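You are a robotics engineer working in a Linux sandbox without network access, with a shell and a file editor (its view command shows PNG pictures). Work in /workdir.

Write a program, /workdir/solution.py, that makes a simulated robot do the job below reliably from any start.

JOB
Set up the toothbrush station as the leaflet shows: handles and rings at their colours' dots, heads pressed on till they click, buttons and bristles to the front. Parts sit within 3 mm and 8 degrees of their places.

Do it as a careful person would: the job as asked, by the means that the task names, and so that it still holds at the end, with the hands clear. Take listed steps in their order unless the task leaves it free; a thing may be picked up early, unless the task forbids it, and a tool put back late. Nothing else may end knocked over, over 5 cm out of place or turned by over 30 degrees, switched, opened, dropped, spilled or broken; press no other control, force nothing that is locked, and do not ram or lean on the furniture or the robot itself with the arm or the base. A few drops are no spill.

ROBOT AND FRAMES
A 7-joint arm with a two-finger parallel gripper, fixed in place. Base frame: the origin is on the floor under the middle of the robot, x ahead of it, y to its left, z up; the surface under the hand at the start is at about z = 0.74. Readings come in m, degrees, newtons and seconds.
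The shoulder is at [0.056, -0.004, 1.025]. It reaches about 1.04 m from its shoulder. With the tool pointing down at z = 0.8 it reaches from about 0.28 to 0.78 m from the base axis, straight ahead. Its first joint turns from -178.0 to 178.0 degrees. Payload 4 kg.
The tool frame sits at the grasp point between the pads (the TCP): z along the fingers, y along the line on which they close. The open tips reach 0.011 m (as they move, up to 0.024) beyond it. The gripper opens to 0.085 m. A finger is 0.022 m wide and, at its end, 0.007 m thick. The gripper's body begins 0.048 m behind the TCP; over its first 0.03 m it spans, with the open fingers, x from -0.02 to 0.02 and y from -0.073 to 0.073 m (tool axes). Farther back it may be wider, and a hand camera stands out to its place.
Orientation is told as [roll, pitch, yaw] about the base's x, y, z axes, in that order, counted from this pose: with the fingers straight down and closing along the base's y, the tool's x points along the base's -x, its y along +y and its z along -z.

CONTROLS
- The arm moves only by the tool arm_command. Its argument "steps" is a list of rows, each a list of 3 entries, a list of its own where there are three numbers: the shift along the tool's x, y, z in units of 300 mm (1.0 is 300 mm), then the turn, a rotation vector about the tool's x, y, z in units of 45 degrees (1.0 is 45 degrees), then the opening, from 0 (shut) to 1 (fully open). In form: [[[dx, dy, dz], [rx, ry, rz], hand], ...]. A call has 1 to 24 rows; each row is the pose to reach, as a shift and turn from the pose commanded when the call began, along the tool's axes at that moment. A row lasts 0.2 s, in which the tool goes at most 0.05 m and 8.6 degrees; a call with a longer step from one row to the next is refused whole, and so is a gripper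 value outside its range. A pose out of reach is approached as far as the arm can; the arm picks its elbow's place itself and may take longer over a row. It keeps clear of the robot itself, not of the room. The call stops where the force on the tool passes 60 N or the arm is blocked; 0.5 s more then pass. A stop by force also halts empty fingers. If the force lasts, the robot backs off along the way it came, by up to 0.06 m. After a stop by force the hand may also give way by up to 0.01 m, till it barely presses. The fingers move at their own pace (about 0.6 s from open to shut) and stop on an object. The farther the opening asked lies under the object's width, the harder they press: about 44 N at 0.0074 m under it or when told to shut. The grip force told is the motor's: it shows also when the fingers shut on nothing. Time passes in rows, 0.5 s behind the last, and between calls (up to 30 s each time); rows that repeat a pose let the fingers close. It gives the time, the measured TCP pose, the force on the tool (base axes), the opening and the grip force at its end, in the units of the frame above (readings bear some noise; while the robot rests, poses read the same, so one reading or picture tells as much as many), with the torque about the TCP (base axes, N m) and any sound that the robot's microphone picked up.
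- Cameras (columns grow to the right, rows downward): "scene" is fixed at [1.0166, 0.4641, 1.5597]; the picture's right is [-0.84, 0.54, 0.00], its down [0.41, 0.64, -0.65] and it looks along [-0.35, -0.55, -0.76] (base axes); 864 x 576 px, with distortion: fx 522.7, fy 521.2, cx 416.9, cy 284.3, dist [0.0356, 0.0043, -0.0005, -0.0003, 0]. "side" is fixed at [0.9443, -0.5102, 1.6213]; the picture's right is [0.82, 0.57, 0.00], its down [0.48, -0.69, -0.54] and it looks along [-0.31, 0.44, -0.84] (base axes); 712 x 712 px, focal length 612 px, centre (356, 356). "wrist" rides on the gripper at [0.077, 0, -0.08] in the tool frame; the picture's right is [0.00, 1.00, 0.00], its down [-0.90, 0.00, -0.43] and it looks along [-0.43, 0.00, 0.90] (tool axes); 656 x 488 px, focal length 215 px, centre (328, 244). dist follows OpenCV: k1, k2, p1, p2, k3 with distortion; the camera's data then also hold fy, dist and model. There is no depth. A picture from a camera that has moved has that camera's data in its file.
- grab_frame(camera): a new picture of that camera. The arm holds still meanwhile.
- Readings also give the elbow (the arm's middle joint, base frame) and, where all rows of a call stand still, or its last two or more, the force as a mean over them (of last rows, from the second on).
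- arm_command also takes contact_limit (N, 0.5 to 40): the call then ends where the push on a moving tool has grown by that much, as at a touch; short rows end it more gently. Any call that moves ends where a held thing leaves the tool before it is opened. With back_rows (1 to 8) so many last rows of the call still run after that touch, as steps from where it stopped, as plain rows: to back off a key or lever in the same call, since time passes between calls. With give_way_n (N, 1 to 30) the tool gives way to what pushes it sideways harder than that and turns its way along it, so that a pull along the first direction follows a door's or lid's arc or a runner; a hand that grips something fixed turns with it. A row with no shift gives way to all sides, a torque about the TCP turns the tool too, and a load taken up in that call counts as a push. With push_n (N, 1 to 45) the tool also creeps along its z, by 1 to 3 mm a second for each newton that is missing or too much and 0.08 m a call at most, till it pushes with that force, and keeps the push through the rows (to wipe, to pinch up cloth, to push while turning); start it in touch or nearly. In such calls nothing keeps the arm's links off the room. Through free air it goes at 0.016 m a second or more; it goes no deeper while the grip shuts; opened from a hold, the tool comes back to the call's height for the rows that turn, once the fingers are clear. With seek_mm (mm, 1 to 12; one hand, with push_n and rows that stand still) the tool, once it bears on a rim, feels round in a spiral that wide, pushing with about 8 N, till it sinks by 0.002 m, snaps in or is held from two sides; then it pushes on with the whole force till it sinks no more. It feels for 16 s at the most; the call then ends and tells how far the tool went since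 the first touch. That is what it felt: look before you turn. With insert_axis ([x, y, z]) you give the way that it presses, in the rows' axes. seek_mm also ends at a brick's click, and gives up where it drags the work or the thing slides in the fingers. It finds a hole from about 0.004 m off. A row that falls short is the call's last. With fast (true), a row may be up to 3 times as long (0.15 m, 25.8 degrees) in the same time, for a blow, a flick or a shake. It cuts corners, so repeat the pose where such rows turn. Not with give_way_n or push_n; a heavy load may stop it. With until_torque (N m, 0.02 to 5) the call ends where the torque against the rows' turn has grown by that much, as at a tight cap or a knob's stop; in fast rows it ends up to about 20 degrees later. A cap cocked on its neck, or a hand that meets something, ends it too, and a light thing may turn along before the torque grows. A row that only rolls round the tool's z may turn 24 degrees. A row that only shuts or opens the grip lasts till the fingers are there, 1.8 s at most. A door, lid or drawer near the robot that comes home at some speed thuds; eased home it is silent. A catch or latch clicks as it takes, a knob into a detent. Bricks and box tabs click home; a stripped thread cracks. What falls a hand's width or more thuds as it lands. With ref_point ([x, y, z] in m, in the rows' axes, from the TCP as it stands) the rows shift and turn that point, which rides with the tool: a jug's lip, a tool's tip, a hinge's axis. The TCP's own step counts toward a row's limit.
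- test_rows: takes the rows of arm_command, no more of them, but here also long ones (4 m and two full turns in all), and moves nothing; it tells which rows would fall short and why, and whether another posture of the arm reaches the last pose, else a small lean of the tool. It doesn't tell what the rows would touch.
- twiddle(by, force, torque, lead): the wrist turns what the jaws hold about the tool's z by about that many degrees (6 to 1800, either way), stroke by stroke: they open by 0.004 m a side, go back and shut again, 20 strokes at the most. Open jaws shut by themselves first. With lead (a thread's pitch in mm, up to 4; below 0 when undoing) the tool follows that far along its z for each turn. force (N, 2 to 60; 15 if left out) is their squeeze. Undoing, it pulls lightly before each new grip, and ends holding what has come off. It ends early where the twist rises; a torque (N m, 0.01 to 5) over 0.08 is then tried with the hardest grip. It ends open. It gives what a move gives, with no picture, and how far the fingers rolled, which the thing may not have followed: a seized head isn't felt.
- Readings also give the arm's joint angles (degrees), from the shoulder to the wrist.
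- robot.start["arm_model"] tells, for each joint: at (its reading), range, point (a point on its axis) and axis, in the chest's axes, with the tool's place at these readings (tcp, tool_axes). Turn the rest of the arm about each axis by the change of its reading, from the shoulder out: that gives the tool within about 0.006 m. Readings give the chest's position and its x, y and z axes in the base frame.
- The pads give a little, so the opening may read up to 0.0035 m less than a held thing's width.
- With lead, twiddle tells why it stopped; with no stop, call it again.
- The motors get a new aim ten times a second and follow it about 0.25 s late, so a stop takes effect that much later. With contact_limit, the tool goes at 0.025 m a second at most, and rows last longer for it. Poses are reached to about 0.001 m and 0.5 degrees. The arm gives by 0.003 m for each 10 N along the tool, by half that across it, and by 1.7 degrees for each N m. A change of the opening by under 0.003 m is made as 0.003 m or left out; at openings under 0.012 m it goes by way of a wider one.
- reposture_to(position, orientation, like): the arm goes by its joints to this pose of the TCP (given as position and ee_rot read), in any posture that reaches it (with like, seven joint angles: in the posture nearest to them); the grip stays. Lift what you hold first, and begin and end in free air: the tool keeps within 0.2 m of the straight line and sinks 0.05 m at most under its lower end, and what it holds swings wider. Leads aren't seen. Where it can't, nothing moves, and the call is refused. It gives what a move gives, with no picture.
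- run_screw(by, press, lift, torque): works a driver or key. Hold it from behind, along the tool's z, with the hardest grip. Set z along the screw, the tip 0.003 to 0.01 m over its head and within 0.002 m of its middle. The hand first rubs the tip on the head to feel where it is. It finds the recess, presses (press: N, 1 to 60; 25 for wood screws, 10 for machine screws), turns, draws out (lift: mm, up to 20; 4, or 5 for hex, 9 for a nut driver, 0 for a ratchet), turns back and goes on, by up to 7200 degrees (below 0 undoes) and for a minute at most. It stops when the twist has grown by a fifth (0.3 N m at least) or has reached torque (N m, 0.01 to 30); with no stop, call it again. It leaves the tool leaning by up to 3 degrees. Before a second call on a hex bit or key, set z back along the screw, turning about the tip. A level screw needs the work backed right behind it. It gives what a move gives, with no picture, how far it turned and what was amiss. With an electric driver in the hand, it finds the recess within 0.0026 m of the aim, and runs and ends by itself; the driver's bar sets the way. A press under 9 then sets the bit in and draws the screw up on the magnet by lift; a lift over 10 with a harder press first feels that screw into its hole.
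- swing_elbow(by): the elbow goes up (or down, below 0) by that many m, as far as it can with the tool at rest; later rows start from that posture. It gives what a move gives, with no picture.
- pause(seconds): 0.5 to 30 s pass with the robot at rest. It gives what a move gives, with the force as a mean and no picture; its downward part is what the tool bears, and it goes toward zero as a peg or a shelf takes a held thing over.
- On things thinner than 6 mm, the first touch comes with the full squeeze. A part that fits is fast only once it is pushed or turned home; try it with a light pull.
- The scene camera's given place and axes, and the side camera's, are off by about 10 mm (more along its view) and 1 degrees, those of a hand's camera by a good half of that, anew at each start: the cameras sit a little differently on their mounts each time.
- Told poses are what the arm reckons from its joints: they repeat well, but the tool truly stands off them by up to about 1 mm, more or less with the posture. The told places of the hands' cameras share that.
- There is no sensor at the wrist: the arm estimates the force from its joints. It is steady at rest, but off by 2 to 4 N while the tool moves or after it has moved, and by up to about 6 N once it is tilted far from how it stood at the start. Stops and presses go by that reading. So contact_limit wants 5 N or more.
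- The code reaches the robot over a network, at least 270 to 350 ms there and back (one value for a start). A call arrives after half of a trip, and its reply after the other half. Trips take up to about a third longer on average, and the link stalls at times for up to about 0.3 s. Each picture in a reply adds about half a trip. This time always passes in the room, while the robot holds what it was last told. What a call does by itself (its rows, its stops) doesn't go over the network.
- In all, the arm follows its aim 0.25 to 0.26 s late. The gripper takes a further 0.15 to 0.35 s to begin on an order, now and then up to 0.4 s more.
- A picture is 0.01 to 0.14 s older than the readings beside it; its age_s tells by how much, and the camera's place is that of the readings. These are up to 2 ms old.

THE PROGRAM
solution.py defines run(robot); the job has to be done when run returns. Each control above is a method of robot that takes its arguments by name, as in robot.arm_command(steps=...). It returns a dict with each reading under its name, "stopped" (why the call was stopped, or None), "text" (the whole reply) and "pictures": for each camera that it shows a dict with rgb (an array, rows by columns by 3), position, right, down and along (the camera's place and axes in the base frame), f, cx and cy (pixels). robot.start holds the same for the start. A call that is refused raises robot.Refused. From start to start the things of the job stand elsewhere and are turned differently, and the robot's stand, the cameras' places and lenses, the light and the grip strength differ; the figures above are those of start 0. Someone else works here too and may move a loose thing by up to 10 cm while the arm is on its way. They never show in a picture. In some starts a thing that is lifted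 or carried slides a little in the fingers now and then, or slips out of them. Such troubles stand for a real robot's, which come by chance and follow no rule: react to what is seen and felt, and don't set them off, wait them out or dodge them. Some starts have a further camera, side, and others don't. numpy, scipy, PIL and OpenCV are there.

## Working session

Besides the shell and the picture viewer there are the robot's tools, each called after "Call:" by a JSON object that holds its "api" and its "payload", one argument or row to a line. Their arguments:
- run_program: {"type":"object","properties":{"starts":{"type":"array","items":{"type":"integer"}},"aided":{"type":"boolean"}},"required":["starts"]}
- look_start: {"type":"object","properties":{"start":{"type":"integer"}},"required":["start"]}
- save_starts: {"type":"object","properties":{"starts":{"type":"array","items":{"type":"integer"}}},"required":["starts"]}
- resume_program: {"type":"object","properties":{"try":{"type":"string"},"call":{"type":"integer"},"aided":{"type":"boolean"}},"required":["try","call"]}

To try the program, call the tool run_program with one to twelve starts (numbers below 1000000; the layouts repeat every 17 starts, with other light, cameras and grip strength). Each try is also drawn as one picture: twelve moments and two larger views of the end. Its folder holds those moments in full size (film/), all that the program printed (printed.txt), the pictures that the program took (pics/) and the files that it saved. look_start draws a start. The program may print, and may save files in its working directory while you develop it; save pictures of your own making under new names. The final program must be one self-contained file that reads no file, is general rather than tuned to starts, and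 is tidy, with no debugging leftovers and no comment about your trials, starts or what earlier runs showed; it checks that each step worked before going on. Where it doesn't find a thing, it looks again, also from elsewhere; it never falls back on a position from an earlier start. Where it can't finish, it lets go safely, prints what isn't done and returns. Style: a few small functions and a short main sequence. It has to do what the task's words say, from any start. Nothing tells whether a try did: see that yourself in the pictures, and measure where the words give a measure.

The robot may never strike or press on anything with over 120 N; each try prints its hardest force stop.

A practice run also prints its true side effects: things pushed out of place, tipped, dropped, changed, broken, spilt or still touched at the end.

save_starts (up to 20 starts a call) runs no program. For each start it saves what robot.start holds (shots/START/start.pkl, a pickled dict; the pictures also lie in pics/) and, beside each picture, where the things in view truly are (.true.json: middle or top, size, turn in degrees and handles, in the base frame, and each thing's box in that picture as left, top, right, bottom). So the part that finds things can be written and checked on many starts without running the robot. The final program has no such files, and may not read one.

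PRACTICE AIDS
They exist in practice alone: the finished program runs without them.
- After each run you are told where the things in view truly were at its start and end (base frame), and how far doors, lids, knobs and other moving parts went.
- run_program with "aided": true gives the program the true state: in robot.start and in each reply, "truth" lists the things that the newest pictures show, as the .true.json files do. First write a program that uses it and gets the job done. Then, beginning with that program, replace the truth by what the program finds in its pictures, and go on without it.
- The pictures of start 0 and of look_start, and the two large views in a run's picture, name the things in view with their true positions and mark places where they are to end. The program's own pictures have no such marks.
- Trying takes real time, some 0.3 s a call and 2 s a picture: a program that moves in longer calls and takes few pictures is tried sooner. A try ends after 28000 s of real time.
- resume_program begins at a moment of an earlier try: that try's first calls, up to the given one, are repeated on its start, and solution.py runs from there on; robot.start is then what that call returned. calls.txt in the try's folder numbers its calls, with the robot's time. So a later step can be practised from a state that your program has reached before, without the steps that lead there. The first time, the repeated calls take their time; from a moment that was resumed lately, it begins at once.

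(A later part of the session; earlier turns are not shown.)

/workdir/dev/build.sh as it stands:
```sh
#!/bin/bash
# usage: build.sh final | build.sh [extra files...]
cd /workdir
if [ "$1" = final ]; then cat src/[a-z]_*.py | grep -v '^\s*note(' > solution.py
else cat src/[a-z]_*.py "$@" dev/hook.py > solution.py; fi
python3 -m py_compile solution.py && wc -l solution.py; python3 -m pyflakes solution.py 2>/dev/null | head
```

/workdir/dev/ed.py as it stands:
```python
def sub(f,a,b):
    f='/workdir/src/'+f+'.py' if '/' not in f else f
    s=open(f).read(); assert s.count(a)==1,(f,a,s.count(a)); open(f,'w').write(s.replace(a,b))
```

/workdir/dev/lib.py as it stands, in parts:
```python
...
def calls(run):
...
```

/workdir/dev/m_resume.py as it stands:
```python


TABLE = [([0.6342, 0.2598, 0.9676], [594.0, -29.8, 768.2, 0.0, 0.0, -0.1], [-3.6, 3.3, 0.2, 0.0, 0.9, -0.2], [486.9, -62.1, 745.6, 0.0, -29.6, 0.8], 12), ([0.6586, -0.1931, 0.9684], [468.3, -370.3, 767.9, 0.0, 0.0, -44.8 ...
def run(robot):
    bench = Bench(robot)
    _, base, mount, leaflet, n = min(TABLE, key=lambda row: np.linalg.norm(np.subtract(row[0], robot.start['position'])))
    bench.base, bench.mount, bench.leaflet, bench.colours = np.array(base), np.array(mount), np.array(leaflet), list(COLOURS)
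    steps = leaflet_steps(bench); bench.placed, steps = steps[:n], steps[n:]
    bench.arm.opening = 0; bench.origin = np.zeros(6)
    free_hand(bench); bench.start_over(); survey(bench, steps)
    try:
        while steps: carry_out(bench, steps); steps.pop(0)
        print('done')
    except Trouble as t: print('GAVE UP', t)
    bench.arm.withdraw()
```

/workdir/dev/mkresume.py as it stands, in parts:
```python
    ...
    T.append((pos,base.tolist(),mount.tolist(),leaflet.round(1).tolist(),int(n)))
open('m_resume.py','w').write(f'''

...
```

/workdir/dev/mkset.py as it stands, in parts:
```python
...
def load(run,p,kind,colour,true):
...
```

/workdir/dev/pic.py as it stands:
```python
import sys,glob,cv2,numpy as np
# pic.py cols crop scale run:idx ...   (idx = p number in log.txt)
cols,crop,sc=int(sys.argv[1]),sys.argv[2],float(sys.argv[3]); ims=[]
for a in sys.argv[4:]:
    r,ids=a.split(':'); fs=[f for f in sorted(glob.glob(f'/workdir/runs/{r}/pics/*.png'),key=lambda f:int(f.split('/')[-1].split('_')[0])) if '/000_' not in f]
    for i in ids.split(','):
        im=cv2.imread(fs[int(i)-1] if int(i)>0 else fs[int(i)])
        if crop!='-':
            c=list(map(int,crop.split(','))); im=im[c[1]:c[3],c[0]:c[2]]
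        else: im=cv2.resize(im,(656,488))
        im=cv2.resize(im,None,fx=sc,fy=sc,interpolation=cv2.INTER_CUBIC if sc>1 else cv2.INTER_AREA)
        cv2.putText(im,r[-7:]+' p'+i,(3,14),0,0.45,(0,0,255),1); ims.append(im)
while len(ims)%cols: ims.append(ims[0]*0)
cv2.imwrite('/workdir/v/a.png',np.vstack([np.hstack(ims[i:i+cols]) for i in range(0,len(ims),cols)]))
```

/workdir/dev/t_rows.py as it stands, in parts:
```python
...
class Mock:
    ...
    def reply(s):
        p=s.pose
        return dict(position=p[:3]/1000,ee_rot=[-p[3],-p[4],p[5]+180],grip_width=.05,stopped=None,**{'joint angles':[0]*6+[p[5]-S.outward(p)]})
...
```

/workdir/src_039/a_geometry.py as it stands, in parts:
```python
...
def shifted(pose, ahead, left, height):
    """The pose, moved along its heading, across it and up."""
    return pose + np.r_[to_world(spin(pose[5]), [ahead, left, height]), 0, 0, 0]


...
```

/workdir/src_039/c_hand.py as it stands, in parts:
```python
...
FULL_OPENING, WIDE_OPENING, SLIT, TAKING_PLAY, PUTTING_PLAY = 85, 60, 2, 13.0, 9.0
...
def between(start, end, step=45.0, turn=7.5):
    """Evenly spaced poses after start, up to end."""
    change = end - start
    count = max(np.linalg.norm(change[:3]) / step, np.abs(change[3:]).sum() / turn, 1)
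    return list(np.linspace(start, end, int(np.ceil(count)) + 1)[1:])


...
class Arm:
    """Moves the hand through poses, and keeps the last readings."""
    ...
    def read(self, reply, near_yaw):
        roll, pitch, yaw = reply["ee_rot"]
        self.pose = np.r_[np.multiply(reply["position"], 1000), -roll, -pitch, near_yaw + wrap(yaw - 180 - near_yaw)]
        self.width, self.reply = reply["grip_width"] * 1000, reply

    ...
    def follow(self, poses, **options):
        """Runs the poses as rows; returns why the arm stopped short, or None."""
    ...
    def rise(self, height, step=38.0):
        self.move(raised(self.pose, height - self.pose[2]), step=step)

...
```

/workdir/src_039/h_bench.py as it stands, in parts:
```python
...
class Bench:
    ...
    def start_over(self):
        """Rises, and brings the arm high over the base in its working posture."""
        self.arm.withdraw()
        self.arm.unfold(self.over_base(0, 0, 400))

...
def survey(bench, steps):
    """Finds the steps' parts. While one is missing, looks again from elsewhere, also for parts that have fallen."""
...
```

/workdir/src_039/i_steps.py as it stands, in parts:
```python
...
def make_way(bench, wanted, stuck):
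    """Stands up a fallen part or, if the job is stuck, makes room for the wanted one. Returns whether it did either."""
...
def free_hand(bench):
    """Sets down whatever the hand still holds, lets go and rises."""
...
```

View /workdir/v/a.png

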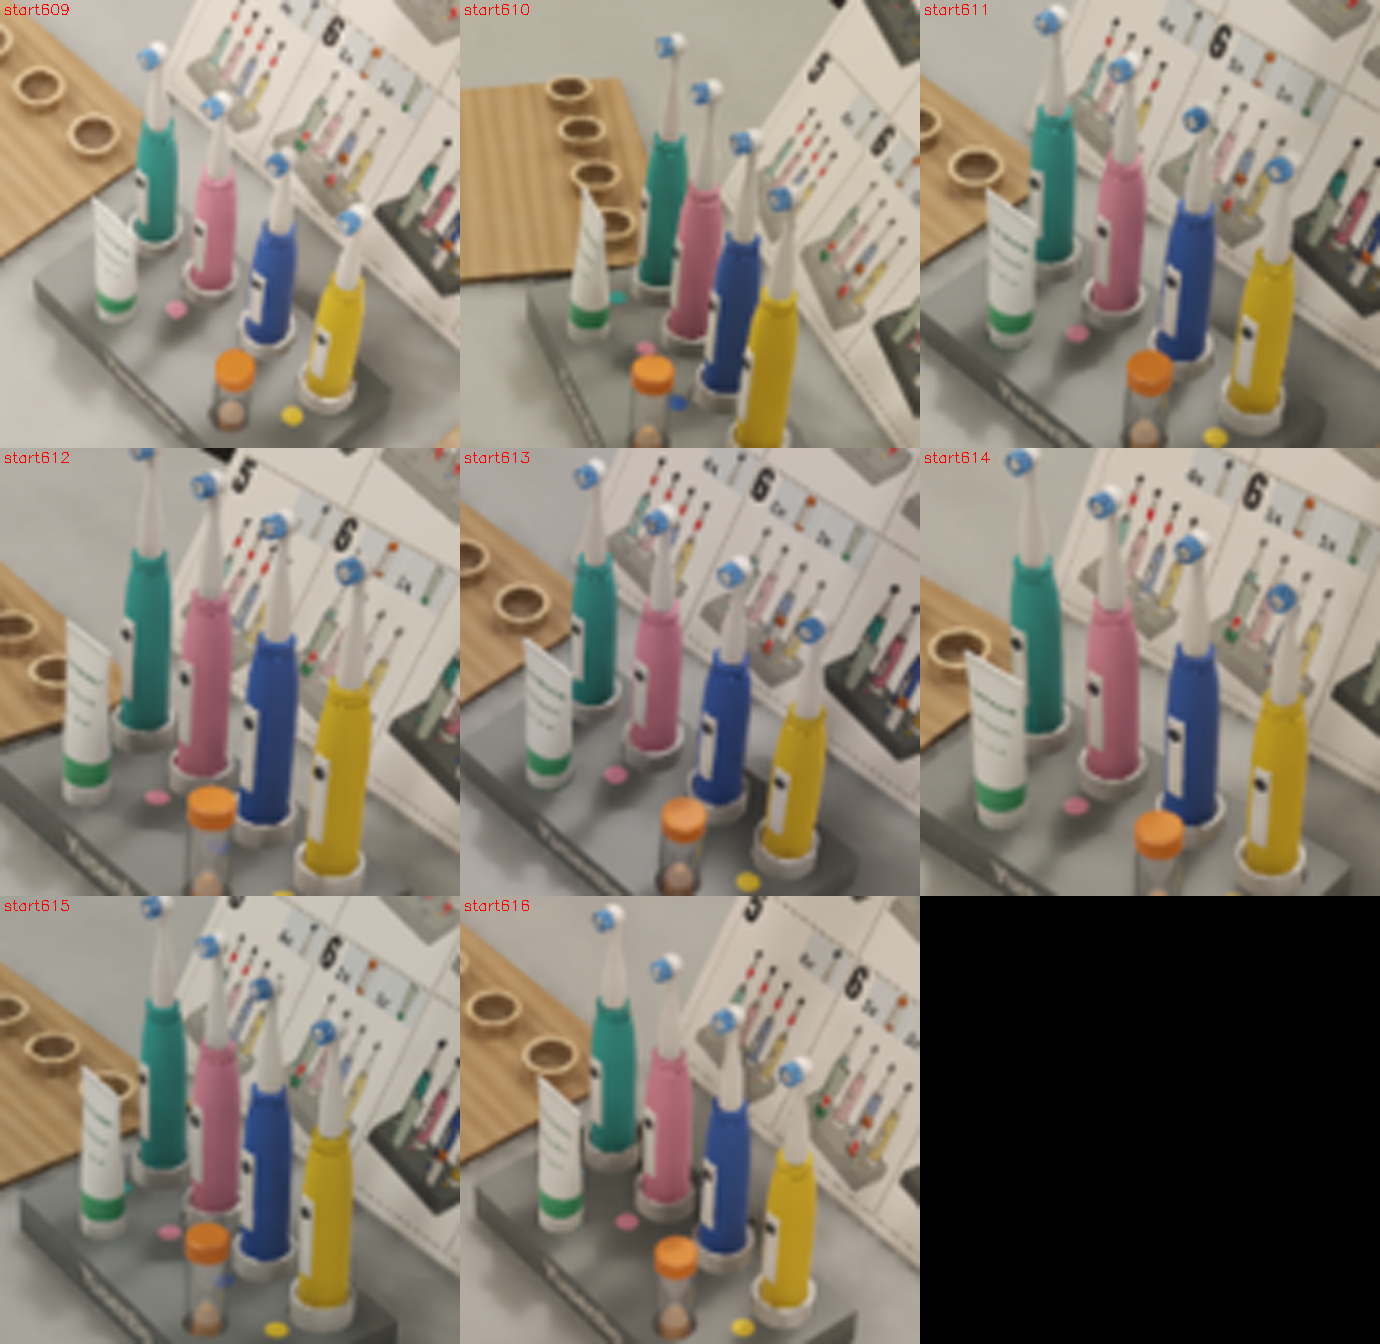

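View /workdir/runs/040_start612/film.png

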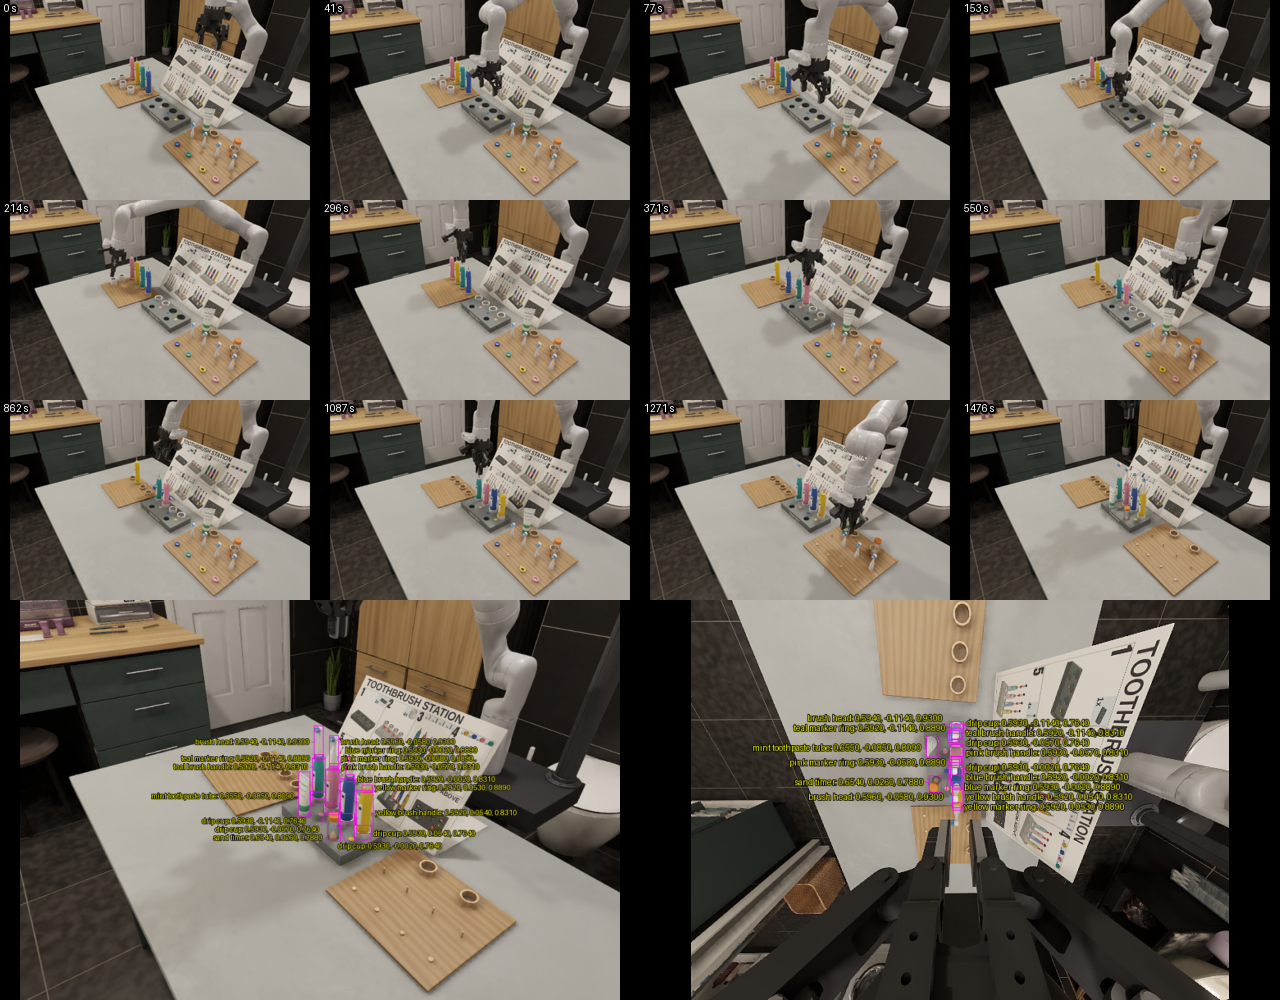

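```bash
cd /workdir && sed -n '228,240p;288,306p;353,371p;420,445p' runs/040_start612/calls.txt | tr '\n' ';'; echo; python3 - <<'E'
import glob,json,cv2,numpy as np
d='/workdir/runs/040_start612'
fs=[f for f in sorted(glob.glob(d+'/pics/*_wrist.png'),key=lambda f:int(f.split('/')[-1].split('_')[0])) if '/000_' not in f]
grabs=[int(l.split()[0]) for l in open(d+'/calls.txt') if 'grab_frame' in l]
print(len(fs),len(grabs))
sel=[]
for k,(c,f) in enumerate(zip(grabs,fs)):
    if 225<c<500:
        j=json.load(open(f[:-4]+'.json')); p=np.round(np.multiply(j['position'],1000)).astype(int).tolist()
        print(k+1,c,p,end=' | ')
E
```

```text
228 397.4 s arm_command;229 398.6 s arm_command;230 399.9 s arm_command;231 401.1 s arm_command;232 402.4 s arm_command;233 403.7 s arm_command;234 405.4 s arm_command;235 407.3 s arm_command;236 409.1 s pause;237 410.6 s arm_command;238 412.9 s arm_command;239 415.1 s arm_command;240 417.0 s reposture_to;288 510.2 s arm_command;289 511.4 s arm_command;290 511.8 s grab_frame;291 513.6 s arm_command;292 514.0 s grab_frame;293 516.0 s arm_command;294 517.3 s arm_command;295 517.7 s grab_frame;296 549.9 s arm_command;297 553.2 s arm_command;298 555.4 s arm_command;299 556.6 s arm_command;300 559.3 s arm_command;301 562.9 s arm_command;302 564.7 s arm_command;303 566.6 s pause;304 569.7 s arm_command;305 572.0 s arm_command;306 574.1 s reposture_to;353 666.7 s grab_frame;354 668.5 s arm_command;355 668.9 s grab_frame;356 670.6 s arm_command;357 671.8 s arm_command;358 672.2 s grab_frame;359 674.3 s arm_command;360 674.6 s grab_frame;361 706.9 s arm_command;362 710.5 s arm_command;363 712.6 s arm_command;364 713.8 s arm_command;365 716.5 s arm_command;366 720.4 s arm_command;367 722.2 s arm_command;368 724.1 s pause;369 727.1 s arm_command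;370 729.2 s arm_command;371 731.3 s reposture_to;420 827.5 s arm_command;421 827.8 s grab_frame;422 862.0 s arm_command;423 864.1 s arm_command;424 864.5 s grab_frame;425 866.2 s arm_command;426 867.4 s arm_command;427 868.7 s arm_command;428 870.0 s arm_command;429 871.2 s arm_command;430 873.1 s arm_command;431 874.4 s arm_command;432 875.9 s arm_command;433 878.0 s arm_command;434 880.2 s arm_command;435 885.8 s arm_command;436 889.1 s arm_command;437 891.0 s arm_command;438 892.8 s arm_command;439 895.5 s arm_command;440 897.0 s arm_command;441 900.4 s arm_command;442 902.3 s pause;443 904.2 s arm_command;444 907.8 s arm_command;445 912.1 s reposture_to;
171 171
46 244 [789, -141, 1048] | 47 246 [760, -233, 1048] | 48 248 [714, -332, 1048] | 49 251 [682, -381, 1048] | 50 253 [710, -258, 1047] | 51 255 [761, 1, 1049] | 52 258 [789, 142, 1047] | 53 260 [760, 234, 1049] | 54 263 [715, 334, 1047] | 55 265 [684, 381, 1047] | 56 267 [711, 261, 1047] | 57 269 [769, -208, 1049] | 58 272 [732, -300, 1047] | 59 274 [675, -390, 1048] | 60 276 [634, -443, 1048] | 61 278 [651, -319, 1048] | 62 281 [700, -61, 1048] | 63 284 [770, 91, 1048] | 64 287 [771, 201, 1047] | 65 290 [724, 315, 1047] | 66 292 [650, 341, 1048] | 67 295 [651, 201, 1048] | 68 310 [780, -173, 1046] | 69 313 [747, -266, 1046] | 70 316 [695, -362, 1048] | 71 318 [660, -413, 1048] | 72 321 [681, -289, 1047] | 73 323 [730, -29, 1048] | 74 325 [792, 119, 1048] | 75 327 [767, 218, 1048] | 76 330 [718, 325, 1048] | 77 332 [681, 371, 1048] | 78 334 [681, 232, 1048] | 79 337 [788, -140, 1047] | 80 339 [760, -232, 1048] | 81 341 [713, -332, 1048] | 82 343 [684, -380, 1048] | 83 346 [710, -259, 1047] | 84 348 [760, 1, 1047] | 85 351 [787, 142, 1047] | 86 353 [760, 234, 1048] | 87 355 [714, 333, 1048] | 88 358 [683, 382,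 1047] | 89 360 [710, 260, 1047] | 90 375 [769, -209, 1047] | 91 378 [730, -300, 1047] | 92 380 [676, -391, 1047] | 93 382 [634, -444, 1047] | 94 384 [650, -319, 1047] | 95 386 [699, -58, 1048] | 96 388 [770, 90, 1047] | 97 390 [772, 200, 1048] | 98 392 [724, 316, 1047] | 99 394 [650, 342, 1048] | 100 396 [651, 201, 1047] | 101 398 [778, -174, 1048] | 102 401 [747, -266, 1048] | 103 403 [695, -361, 1047] | 104 405 [660, -412, 1047] | 105 407 [680, -289, 1047] | 106 409 [730, -29, 1046] | 107 412 [792, 120, 1046] | 108 414 [767, 219, 1047] | 109 416 [719, 325, 1048] | 110 419 [681, 371, 1047] | 111 421 [680, 232, 1047] | 112 424 [518, -96, 863] | 113 449 [788, -140, 1048] | 114 451 [761, -234, 1048] | 115 454 [714, -332, 1048] | 116 456 [683, -380, 1047] | 117 458 [710, -258, 1048] | 118 460 [760, 0, 1048] | 119 463 [789, 141, 1048] | 120 466 [761, 234, 1047] | 121 468 [714, 334, 1047] | 122 470 [683, 381, 1047] | 123 472 [711, 261, 1047] | 124 475 [780, -141, 1043] | 125 485 [643, 34, 1060] | 126 487 [644, 34, 1021] | 127 492 [643, 33, 1050] | 128 495 [640, -382, 1039] | 
```

```bash
cd /workdir && python3 dev/pic.py 2 - 1 040_start612:61,62,83,105,112,118
```

```text
(no output)
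```

View /workdir/v/a.png

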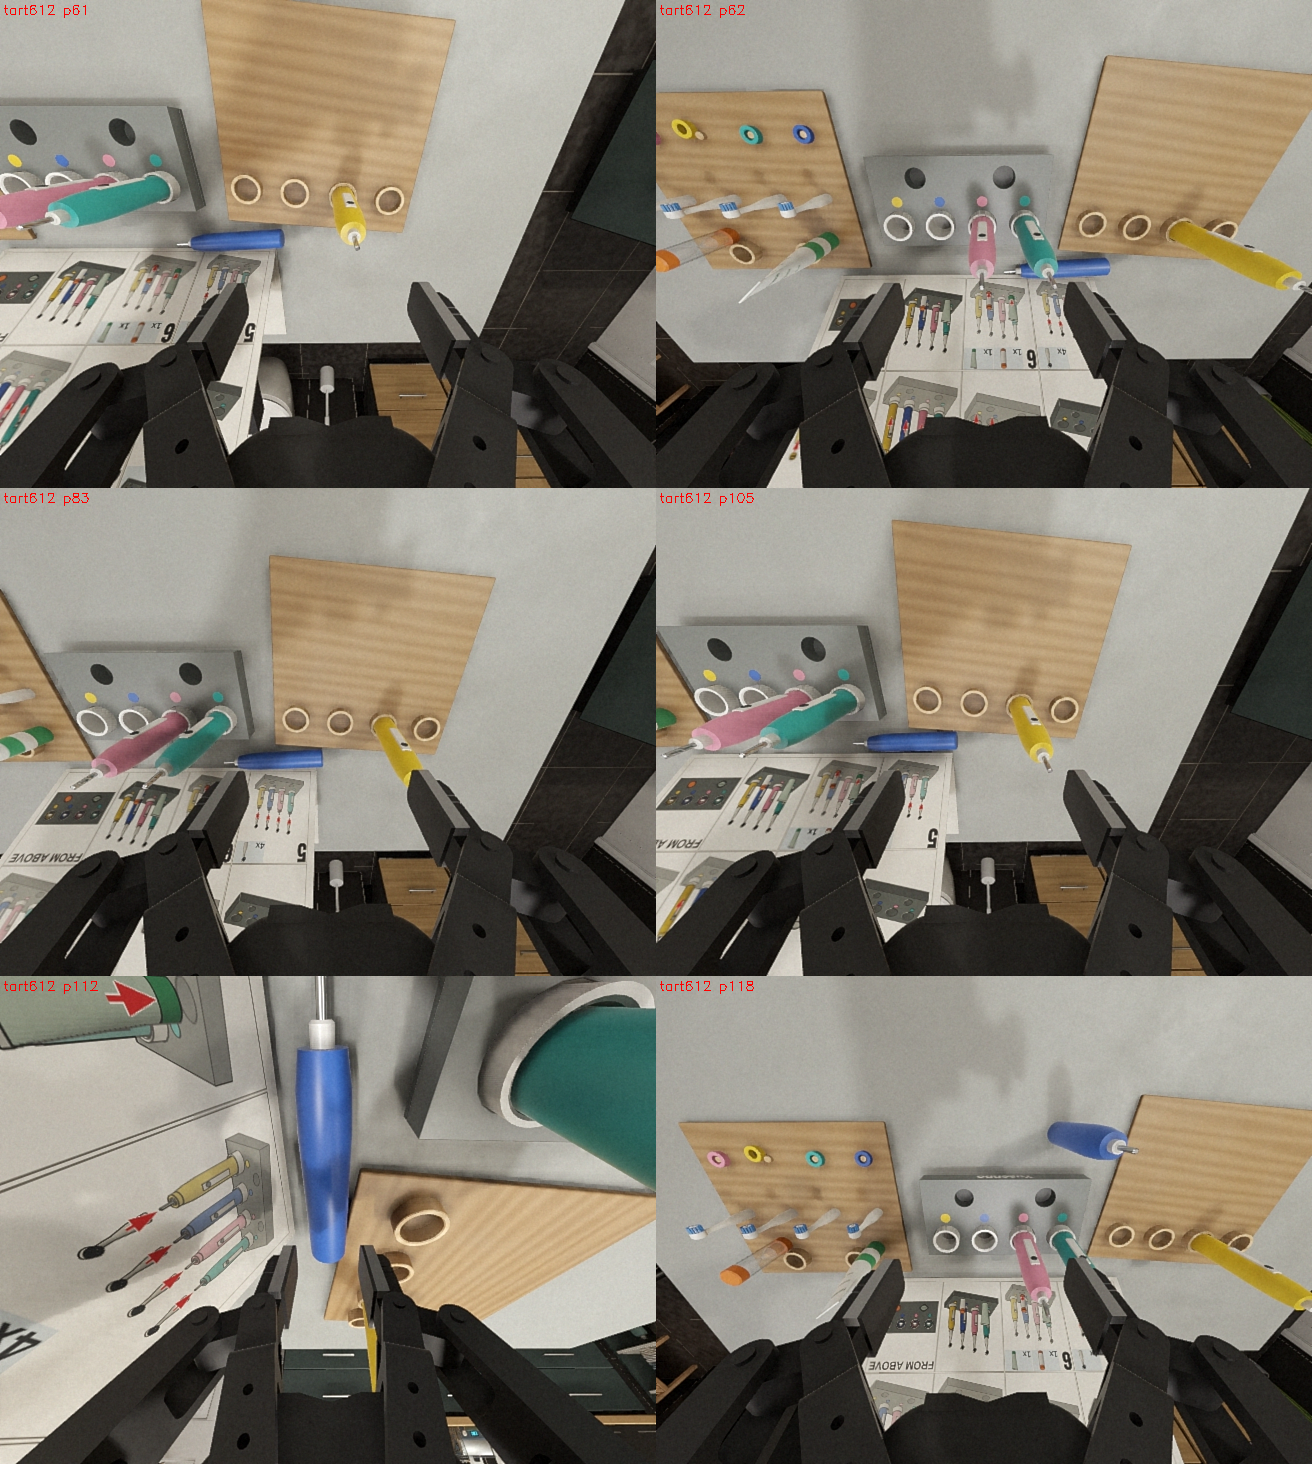

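```bash
cd /workdir && cmp solution.py solution_039.py && cat > solution.py <<'E'
def run(robot):
    s = robot.start
    print(s.get("stopped"), s["position"], s["force"], s["ft_torque"], s["grip_width"])
E
```

```text
(no output)
```

Call:
{"api": "resume_program", "payload": {
  "try": "040_start612",
  "call": 301
}}

```text
start 612: the program ran to its end; ended at 563 s after 0 calls; force stops 1, the hardest at 60 N; side effects: tb handle2 is still touched; picture: runs/041_start612/film.png
truly, at the start (base frame, m): drip cup middle [0.633, -0.423, 0.766], turned -92.0 degrees; teal brush handle middle [0.582, -0.278, 0.829], turned 85.0 degrees; teal marker ring middle [0.705, 0.223, 0.752], turned 90.0 degrees; drip cup middle [0.692, -0.413, 0.766], turned 24.0 degrees; pink brush handle middle [0.571, -0.405, 0.829], turned 85.0 degrees; pink marker ring middle [0.705, 0.351, 0.752], turned 90.0 degrees; drip cup middle [0.659, -0.276, 0.766], turned -177.0 degrees; blue brush handle middle [0.587, -0.214, 0.829], turned 85.0 degrees; blue marker ring middle [0.705, 0.159, 0.752], turned 90.0 degrees; drip cup middle [0.665, -0.351, 0.766], turned -8.0 degrees; yellow brush handle middle [0.577, -0.342, 0.829], turned 85.0 degrees; yellow marker ring middle [0.712, 0.3, 0.752], turned -65.0 degrees; mint toothpaste tube middle [0.562, 0.174, 0.811], turned 128.0 degrees; sand timer middle [0.572, 0.321, 0.79], turned 134.0 degrees; brush head middle [0.627, 0.159, 0.784], turned 90.0 degrees; brush head middle [0.627, 0.223, 0.784], turned 90.0 degrees
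truly, at the end (base frame, m): drip cup middle [0.593, 0.054, 0.764], turned 9.0 degrees; teal brush handle middle [0.594, -0.115, 0.831], turned 90.0 degrees; teal marker ring middle [0.705, 0.223, 0.752], turned 90.0 degrees; drip cup middle [0.594, -0.002, 0.764], turned 94.0 degrees; pink brush handle middle [0.593, -0.058, 0.831], turned 90.0 degrees; pink marker ring middle [0.705, 0.351, 0.752], turned 90.0 degrees; drip cup middle [0.593, -0.114, 0.764], turned -167.0 degrees; blue brush handle middle [0.514, -0.17, 0.752], turned -176.0 degrees; blue marker ring middle [0.705, 0.159, 0.752], turned 90.0 degrees; drip cup middle [0.593, -0.057, 0.764], turned -17.0 degrees; yellow brush handle middle [0.577, -0.342, 0.829], turned 85.0 degrees; yellow marker ring middle [0.712, 0.3, 0.752], turned -65.0 degrees; mint toothpaste tube middle [0.562, 0.174, 0.811], turned 128.0 degrees; sand timer middle [0.572, 0.321, 0.79], turned 134.0 degrees; brush head middle [0.627, 0.159, 0.784], turned 90.0 degrees; brush head middle [0.627, 0.223, 0.784], turned 90.0 degrees
stopped in row 14: the force on the tool passed its limit at 60 N (the readings are from after the stop); the commanded pose is now the measured one [0.523, -0.1775, 0.7898] [-2.2, -1.9, 4.2] [0.02, -0.11, -0.01] 0.0013
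```

```bash
cd /workdir && cat > dev/m_stroke.py <<'E'


def run(robot):
    arm = Arm(robot); arm.opening = SLIT
    start = arm.pose.copy()
    stop = arm.follow(between(arm.pose, arm.pose + [22, -1.5, 0, 0, 0, 0], 1.5), push_n=6, contact_limit=15)
    print(stop, start.round(1), (arm.pose - start).round(1), arm.reply["force"])
    arm.rise(arm.pose[2] + 20, step=6)
E
dev/build.sh dev/m_stroke.py
```

```text
1599 solution.py
```

Call:
{"api": "resume_program", "payload": {
  "try": "040_start612",
  "call": 300
}}

```text
start 612: the program ran to its end; ended at 565 s after 2 calls; force stops 0; side effects: none; picture: runs/042_start612/film.png
truly, at the start (base frame, m): drip cup middle [0.633, -0.423, 0.766], turned -92.0 degrees; teal brush handle middle [0.582, -0.278, 0.829], turned 85.0 degrees; teal marker ring middle [0.705, 0.223, 0.752], turned 90.0 degrees; drip cup middle [0.692, -0.413, 0.766], turned 24.0 degrees; pink brush handle middle [0.571, -0.405, 0.829], turned 85.0 degrees; pink marker ring middle [0.705, 0.351, 0.752], turned 90.0 degrees; drip cup middle [0.659, -0.276, 0.766], turned -177.0 degrees; blue brush handle middle [0.587, -0.214, 0.829], turned 85.0 degrees; blue marker ring middle [0.705, 0.159, 0.752], turned 90.0 degrees; drip cup middle [0.665, -0.351, 0.766], turned -8.0 degrees; yellow brush handle middle [0.577, -0.342, 0.829], turned 85.0 degrees; yellow marker ring middle [0.712, 0.3, 0.752], turned -65.0 degrees; mint toothpaste tube middle [0.562, 0.174, 0.811], turned 128.0 degrees; sand timer middle [0.572, 0.321, 0.79], turned 134.0 degrees; brush head middle [0.627, 0.159, 0.784], turned 90.0 degrees; brush head middle [0.627, 0.223, 0.784], turned 90.0 degrees
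truly, at the end (base frame, m): drip cup middle [0.593, 0.054, 0.764], turned 9.0 degrees; teal brush handle middle [0.594, -0.115, 0.831], turned 90.0 degrees; teal marker ring middle [0.705, 0.223, 0.752], turned 90.0 degrees; drip cup middle [0.594, -0.002, 0.764], turned 94.0 degrees; pink brush handle middle [0.593, -0.058, 0.831], turned 90.0 degrees; pink marker ring middle [0.705, 0.351, 0.752], turned 90.0 degrees; drip cup middle [0.593, -0.114, 0.764], turned -167.0 degrees; blue brush handle middle [0.514, -0.171, 0.752], turned -176.0 degrees; blue marker ring middle [0.705, 0.159, 0.752], turned 90.0 degrees; drip cup middle [0.593, -0.057, 0.764], turned -17.0 degrees; yellow brush handle middle [0.577, -0.342, 0.829], turned 85.0 degrees; yellow marker ring middle [0.712, 0.3, 0.752], turned -65.0 degrees; mint toothpaste tube middle [0.562, 0.174, 0.811], turned 128.0 degrees; sand timer middle [0.572, 0.321, 0.79], turned 134.0 degrees; brush head middle [0.627, 0.159, 0.784], turned 90.0 degrees; brush head middle [0.627, 0.223, 0.784], turned 90.0 degrees
None [ 505.4 -178.7  789.5   -0.    -0.1    3.4] [22.3 -1.5  0.2 -0.2  0.   0. ] [-2.9, -2.0, 7.2]
```

```bash
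cd /workdir && cat > dev/m_stroke.py <<'E'


def run(robot):
    arm = Arm(robot); arm.opening = SLIT
    start = arm.pose.copy()
    stop = arm.follow(between(arm.pose, shifted(arm.pose, 22, 0, 0), 1.5), push_n=6)
    print(stop, start.round(1), (arm.pose - start).round(1), arm.reply["force"], arm.reply["text"][:600])
    arm.rise(arm.pose[2] + 20, step=6)
E
dev/build.sh dev/m_stroke.py
```

```text
1599 solution.py
```

Call:
{"api": "resume_program", "payload": {
  "try": "040_start612",
  "call": 300
}}

```text
start 612: the program ran to its end; ended at 565 s after 2 calls; force stops 1, the hardest at 60 N; side effects: none; picture: runs/043_start612/film.png
truly, at the start (base frame, m): drip cup middle [0.633, -0.423, 0.766], turned -92.0 degrees; teal brush handle middle [0.582, -0.278, 0.829], turned 85.0 degrees; teal marker ring middle [0.705, 0.223, 0.752], turned 90.0 degrees; drip cup middle [0.692, -0.413, 0.766], turned 24.0 degrees; pink brush handle middle [0.571, -0.405, 0.829], turned 85.0 degrees; pink marker ring middle [0.705, 0.351, 0.752], turned 90.0 degrees; drip cup middle [0.659, -0.276, 0.766], turned -177.0 degrees; blue brush handle middle [0.587, -0.214, 0.829], turned 85.0 degrees; blue marker ring middle [0.705, 0.159, 0.752], turned 90.0 degrees; drip cup middle [0.665, -0.351, 0.766], turned -8.0 degrees; yellow brush handle middle [0.577, -0.342, 0.829], turned 85.0 degrees; yellow marker ring middle [0.712, 0.3, 0.752], turned -65.0 degrees; mint toothpaste tube middle [0.562, 0.174, 0.811], turned 128.0 degrees; sand timer middle [0.572, 0.321, 0.79], turned 134.0 degrees; brush head middle [0.627, 0.159, 0.784], turned 90.0 degrees; brush head middle [0.627, 0.223, 0.784], turned 90.0 degrees
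truly, at the end (base frame, m): drip cup middle [0.593, 0.054, 0.764], turned 9.0 degrees; teal brush handle middle [0.594, -0.115, 0.831], turned 90.0 degrees; teal marker ring middle [0.705, 0.223, 0.752], turned 90.0 degrees; drip cup middle [0.594, -0.002, 0.764], turned 94.0 degrees; pink brush handle middle [0.593, -0.058, 0.831], turned 90.0 degrees; pink marker ring middle [0.705, 0.351, 0.752], turned 90.0 degrees; drip cup middle [0.593, -0.114, 0.764], turned -167.0 degrees; blue brush handle middle [0.513, -0.17, 0.752], turned -176.0 degrees; blue marker ring middle [0.705, 0.159, 0.752], turned 90.0 degrees; drip cup middle [0.593, -0.057, 0.764], turned -17.0 degrees; yellow brush handle middle [0.577, -0.342, 0.829], turned 85.0 degrees; yellow marker ring middle [0.712, 0.3, 0.752], turned -65.0 degrees; mint toothpaste tube middle [0.562, 0.174, 0.811], turned 128.0 degrees; sand timer middle [0.572, 0.321, 0.79], turned 134.0 degrees; brush head middle [0.627, 0.159, 0.784], turned 90.0 degrees; brush head middle [0.627, 0.223, 0.784], turned 90.0 degrees
stopped in row 14: the force on the tool passed its limit at 60 N (the readings are from after the stop); the commanded pose is now the measured one [ 505.4 -178.7  789.5   -0.    -0.1    3.4] [17.7  1.3  0.4 -0.1  0.1  0. ] [-2.2, -1.9, 4.2] time: 562.9
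position: [0.5231, -0.1774, 0.7899]
ee_rot: [0.1, 0.0, -176.6]
force: [-2.2, -1.9, 4.2]
ft_torque: [0.02, -0.11, -0.01]
grip_width: 0.0013
grip_force: 0.1
joint angles: [-16.8, 42.8, 6.8, 95.6, -6.8, 42.0, 30.2]
elbow: [0.332, -0.088, 1.333]
joints allow a turn about the tool's z of: [250.0, -200.0]
chest position: [-0.0002, 0.0001, 1.0247]
chest axes: [[1.0, 0.0, 0.0001], [0.0, 1.0, 0.0], [-0.0001, 0.0, 1.0]]
stops so far: 1, the hardest at 60 N
stopped in row 14: the force on the tool passed its limit at 60 N (the readings are from after the stop); the commanded pose is now the m
```

```bash
cd /workdir && sed -i 's/push_n=6)/push_n=6, contact_limit=15)/; s/, arm.reply\["text"\]\[:600\]//' dev/m_stroke.py && dev/build.sh dev/m_stroke.py
```

```text
1599 solution.py
```

Call:
{"api": "resume_program", "payload": {
  "try": "040_start612",
  "call": 300
}}

```text
start 612: the program ran to its end; ended at 565 s after 2 calls; force stops 0; side effects: none; picture: runs/044_start612/film.png
truly, at the start (base frame, m): drip cup middle [0.633, -0.423, 0.766], turned -92.0 degrees; teal brush handle middle [0.582, -0.278, 0.829], turned 85.0 degrees; teal marker ring middle [0.705, 0.223, 0.752], turned 90.0 degrees; drip cup middle [0.692, -0.413, 0.766], turned 24.0 degrees; pink brush handle middle [0.571, -0.405, 0.829], turned 85.0 degrees; pink marker ring middle [0.705, 0.351, 0.752], turned 90.0 degrees; drip cup middle [0.659, -0.276, 0.766], turned -177.0 degrees; blue brush handle middle [0.587, -0.214, 0.829], turned 85.0 degrees; blue marker ring middle [0.705, 0.159, 0.752], turned 90.0 degrees; drip cup middle [0.665, -0.351, 0.766], turned -8.0 degrees; yellow brush handle middle [0.577, -0.342, 0.829], turned 85.0 degrees; yellow marker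 ring middle [0.712, 0.3, 0.752], turned -65.0 degrees; mint toothpaste tube middle [0.562, 0.174, 0.811], turned 128.0 degrees; sand timer middle [0.572, 0.321, 0.79], turned 134.0 degrees; brush head middle [0.627, 0.159, 0.784], turned 90.0 degrees; brush head middle [0.627, 0.223, 0.784], turned 90.0 degrees
truly, at the end (base frame, m): drip cup middle [0.593, 0.054, 0.764], turned 9.0 degrees; teal brush handle middle [0.594, -0.115, 0.831], turned 90.0 degrees; teal marker ring middle [0.705, 0.223, 0.752], turned 90.0 degrees; drip cup middle [0.594, -0.002, 0.764], turned 94.0 degrees; pink brush handle middle [0.593, -0.058, 0.831], turned 90.0 degrees; pink marker ring middle [0.705, 0.351, 0.752], turned 90.0 degrees; drip cup middle [0.593, -0.114, 0.764], turned -167.0 degrees; blue brush handle middle [0.514, -0.17, 0.752], turned -176.0 degrees; blue marker ring middle [0.705, 0.159, 0.752], turned 90.0 degrees; drip cup middle [0.593, -0.057, 0.764], turned -17.0 degrees; yellow brush handle middle [0.577, -0.342, 0.829], turned 85.0 degrees; yellow marker ring middle [0.712, 0.3, 0.752], turned -65.0 degrees; mint toothpaste tube middle [0.562, 0.174, 0.811], turned 128.0 degrees; sand timer middle [0.572, 0.321, 0.79], turned 134.0 degrees; brush head middle [0.627, 0.159, 0.784], turned 90.0 degrees; brush head middle [0.627, 0.223, 0.784], turned 90.0 degrees
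None [ 505.4 -178.7  789.5   -0.    -0.1    3.4] [22.1  1.5  0.2 -0.1  0.   0. ] [-2.8, -2.5, 7.9]
```

```bash
cd /workdir && grep -h RECOVER runs/03[5-8]*/log.txt | awk '{print $4}' | sort | uniq -c; cd dev && python3 - <<'E'
from ed import sub
sub('i_steps','1.5), push_n=6)','1.5), push_n=6, contact_limit=15)')
s=open('m_resume.py').read()
s=s.replace("    try:\n        while steps","""    try:
        fallen = [p for p in bench.loose if not p.stands][0]
        print('made way', make_way(bench, fallen, stuck=True))
        free_hand(bench); bench.start_over(); survey(bench, steps)
        while steps""")
open('m_clear.py','w').write(s)
E
cd ..; dev/build.sh dev/m_clear.py
```

```text
      1 plan_clearing
      1 plan_rolling
     21 plan_standing_up
1609 solution.py
```

Call:
{"api": "resume_program", "payload": {
  "try": "034_start500",
  "call": 808
}}

```text
start 500: the program ran to its end; ended at 2340 s after 424 calls; force stops 0; side effects: none; picture: runs/045_start500/film.png
truly, at the start (base frame, m): drip cup middle [0.642, -0.394, 0.766], turned 176.0 degrees; teal brush handle middle [0.581, -0.277, 0.829], turned 94.0 degrees; teal marker ring middle [0.711, 0.214, 0.752], turned 87.0 degrees; drip cup middle [0.704, -0.286, 0.766], turned -160.0 degrees; pink brush handle middle [0.589, -0.405, 0.829], turned 94.0 degrees; pink marker ring middle [0.717, 0.342, 0.752], turned 87.0 degrees; drip cup middle [0.636, -0.331, 0.766], turned 6.0 degrees; blue brush handle middle [0.577, -0.213, 0.829], turned 94.0 degrees; blue marker ring middle [0.708, 0.15, 0.752], turned 87.0 degrees; drip cup middle [0.717, -0.213, 0.766], turned 111.0 degrees; yellow brush handle middle [0.585, -0.341, 0.829], turned 94.0 degrees; yellow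 marker ring middle [0.699, 0.273, 0.752], turned 104.0 degrees; mint toothpaste tube middle [0.568, 0.237, 0.811], turned 129.0 degrees; sand timer middle [0.553, 0.153, 0.79], turned -66.0 degrees; brush head middle [0.63, 0.154, 0.784], turned 87.0 degrees; brush head middle [0.633, 0.218, 0.784], turned 87.0 degrees
truly, at the end (base frame, m): drip cup middle [0.593, 0.054, 0.764], turned -114.0 degrees; teal brush handle middle [0.593, -0.113, 0.831], turned 96.0 degrees; teal marker ring middle [0.592, -0.113, 0.889], turned 125.0 degrees; drip cup middle [0.593, -0.057, 0.764], turned -180.0 degrees; pink brush handle middle [0.593, -0.057, 0.831], turned 89.0 degrees; pink marker ring middle [0.593, -0.057, 0.889], turned 48.0 degrees; drip cup middle [0.594, -0.002, 0.764], turned 76.0 degrees; blue brush handle middle [0.593, -0.002, 0.831], turned 90.0 degrees; blue marker ring middle [0.593, -0.002, 0.889], turned 62.0 degrees; drip cup middle [0.593, -0.114, 0.764], turned -141.0 degrees; yellow brush handle middle [0.593, 0.054, 0.831], turned 94.0 degrees; yellow marker ring middle [0.593, 0.054, 0.889], turned 93.0 degrees; mint toothpaste tube middle [0.654, -0.086, 0.809], turned 89.0 degrees; sand timer middle [0.654, 0.027, 0.788], turned -86.0 degrees; brush head middle [0.596, 0.054, 0.93], turned 90.0 degrees; brush head middle [0.595, -0.113, 0.93], turned 89.0 degrees
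made way True
done
```

```bash
cd /workdir; grep "RECOVER\|stood\|TROUBLE\|HEARD\|STOPPED" runs/045_start500/log.txt | cut -c1-190; echo; dev/build.sh final && python3 dev/lint.py; diff solution.py solution_039.py; awk 'length>120' solution.py | wc -l; grep -n "note(\|pickle\|open(\|truth\|TABLE = \[" solution.py; cp solution.py solution_046.py; cp -r src src_046; ls runs | tail -3
```

```text
c31 p11 TROUBLE missing Counter({('head', ''): 1})
c60 p22 RECOVER plan_standing_up head [629.7 180.9 755.1] 92.00 None inf None None 13.00
c60 p22 RECOVER plan_clearing head [631.4 218.4 784.7] 0.00 tube 3.23 [568.2 237.6 884.7 0.0 0.0 -50.8] [724.0 -30.0 876.7 0.0 0.0 -0.1] 13.00
c80 p23   stood [0.3 -0.8 0.7 -0.1 0.2 -0.2] [0.8 -2.0 0.9] 4.40
c113 p34 TROUBLE missing Counter({('head', ''): 1})
c139 p45 RECOVER plan_standing_up head [629.8 181.5 754.9] 93.08 None inf None None 13.00
c168 p48     HEARD snap
c171 p49 RECOVER plan_standing_up head [629.8 181.5 754.9] 93.08 head 1.93 [610.5 185.4 777.3 0.0 20.0 -11.5] [741.6 19.4 768.7 -0.0 15.9 104.9] 13.00
c184 p50   stood [0.8 -0.2 0.6 -0.2 -0.1 -0.2] [-0.3 1.5 2.4] 12.80
c217 p61 TROUBLE missing Counter({('head', ''): 1})
c243 p72 RECOVER plan_standing_up head [736.2 40.7 747.1] 91.05 head 6.79 [738.0 33.4 767.2 0.0 -50.0 -76.0] [731.0 59.2 768.8 0.0 41.0 104.9] 13.00
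c263 p73   stood [1.0 0.2 0.3 -0.4 0.2 -0.3] [-0.1 0.8 2.2] 13.60
c314 p87     HEARD snap
c344 p91     HEARD snap
c369 p95     HEARD snap

1536 solution.py
long fit_edges 30
undefined []
161 functions
1440c1440
<     arm.follow(between(arm.pose, arm.pose + plan.put - plan.take, 1.5), push_n=6, contact_limit=15)
---
>     arm.follow(between(arm.pose, arm.pose + plan.put - plan.take, 1.5), push_n=6)
0
043_start612
044_start612
045_start500
```

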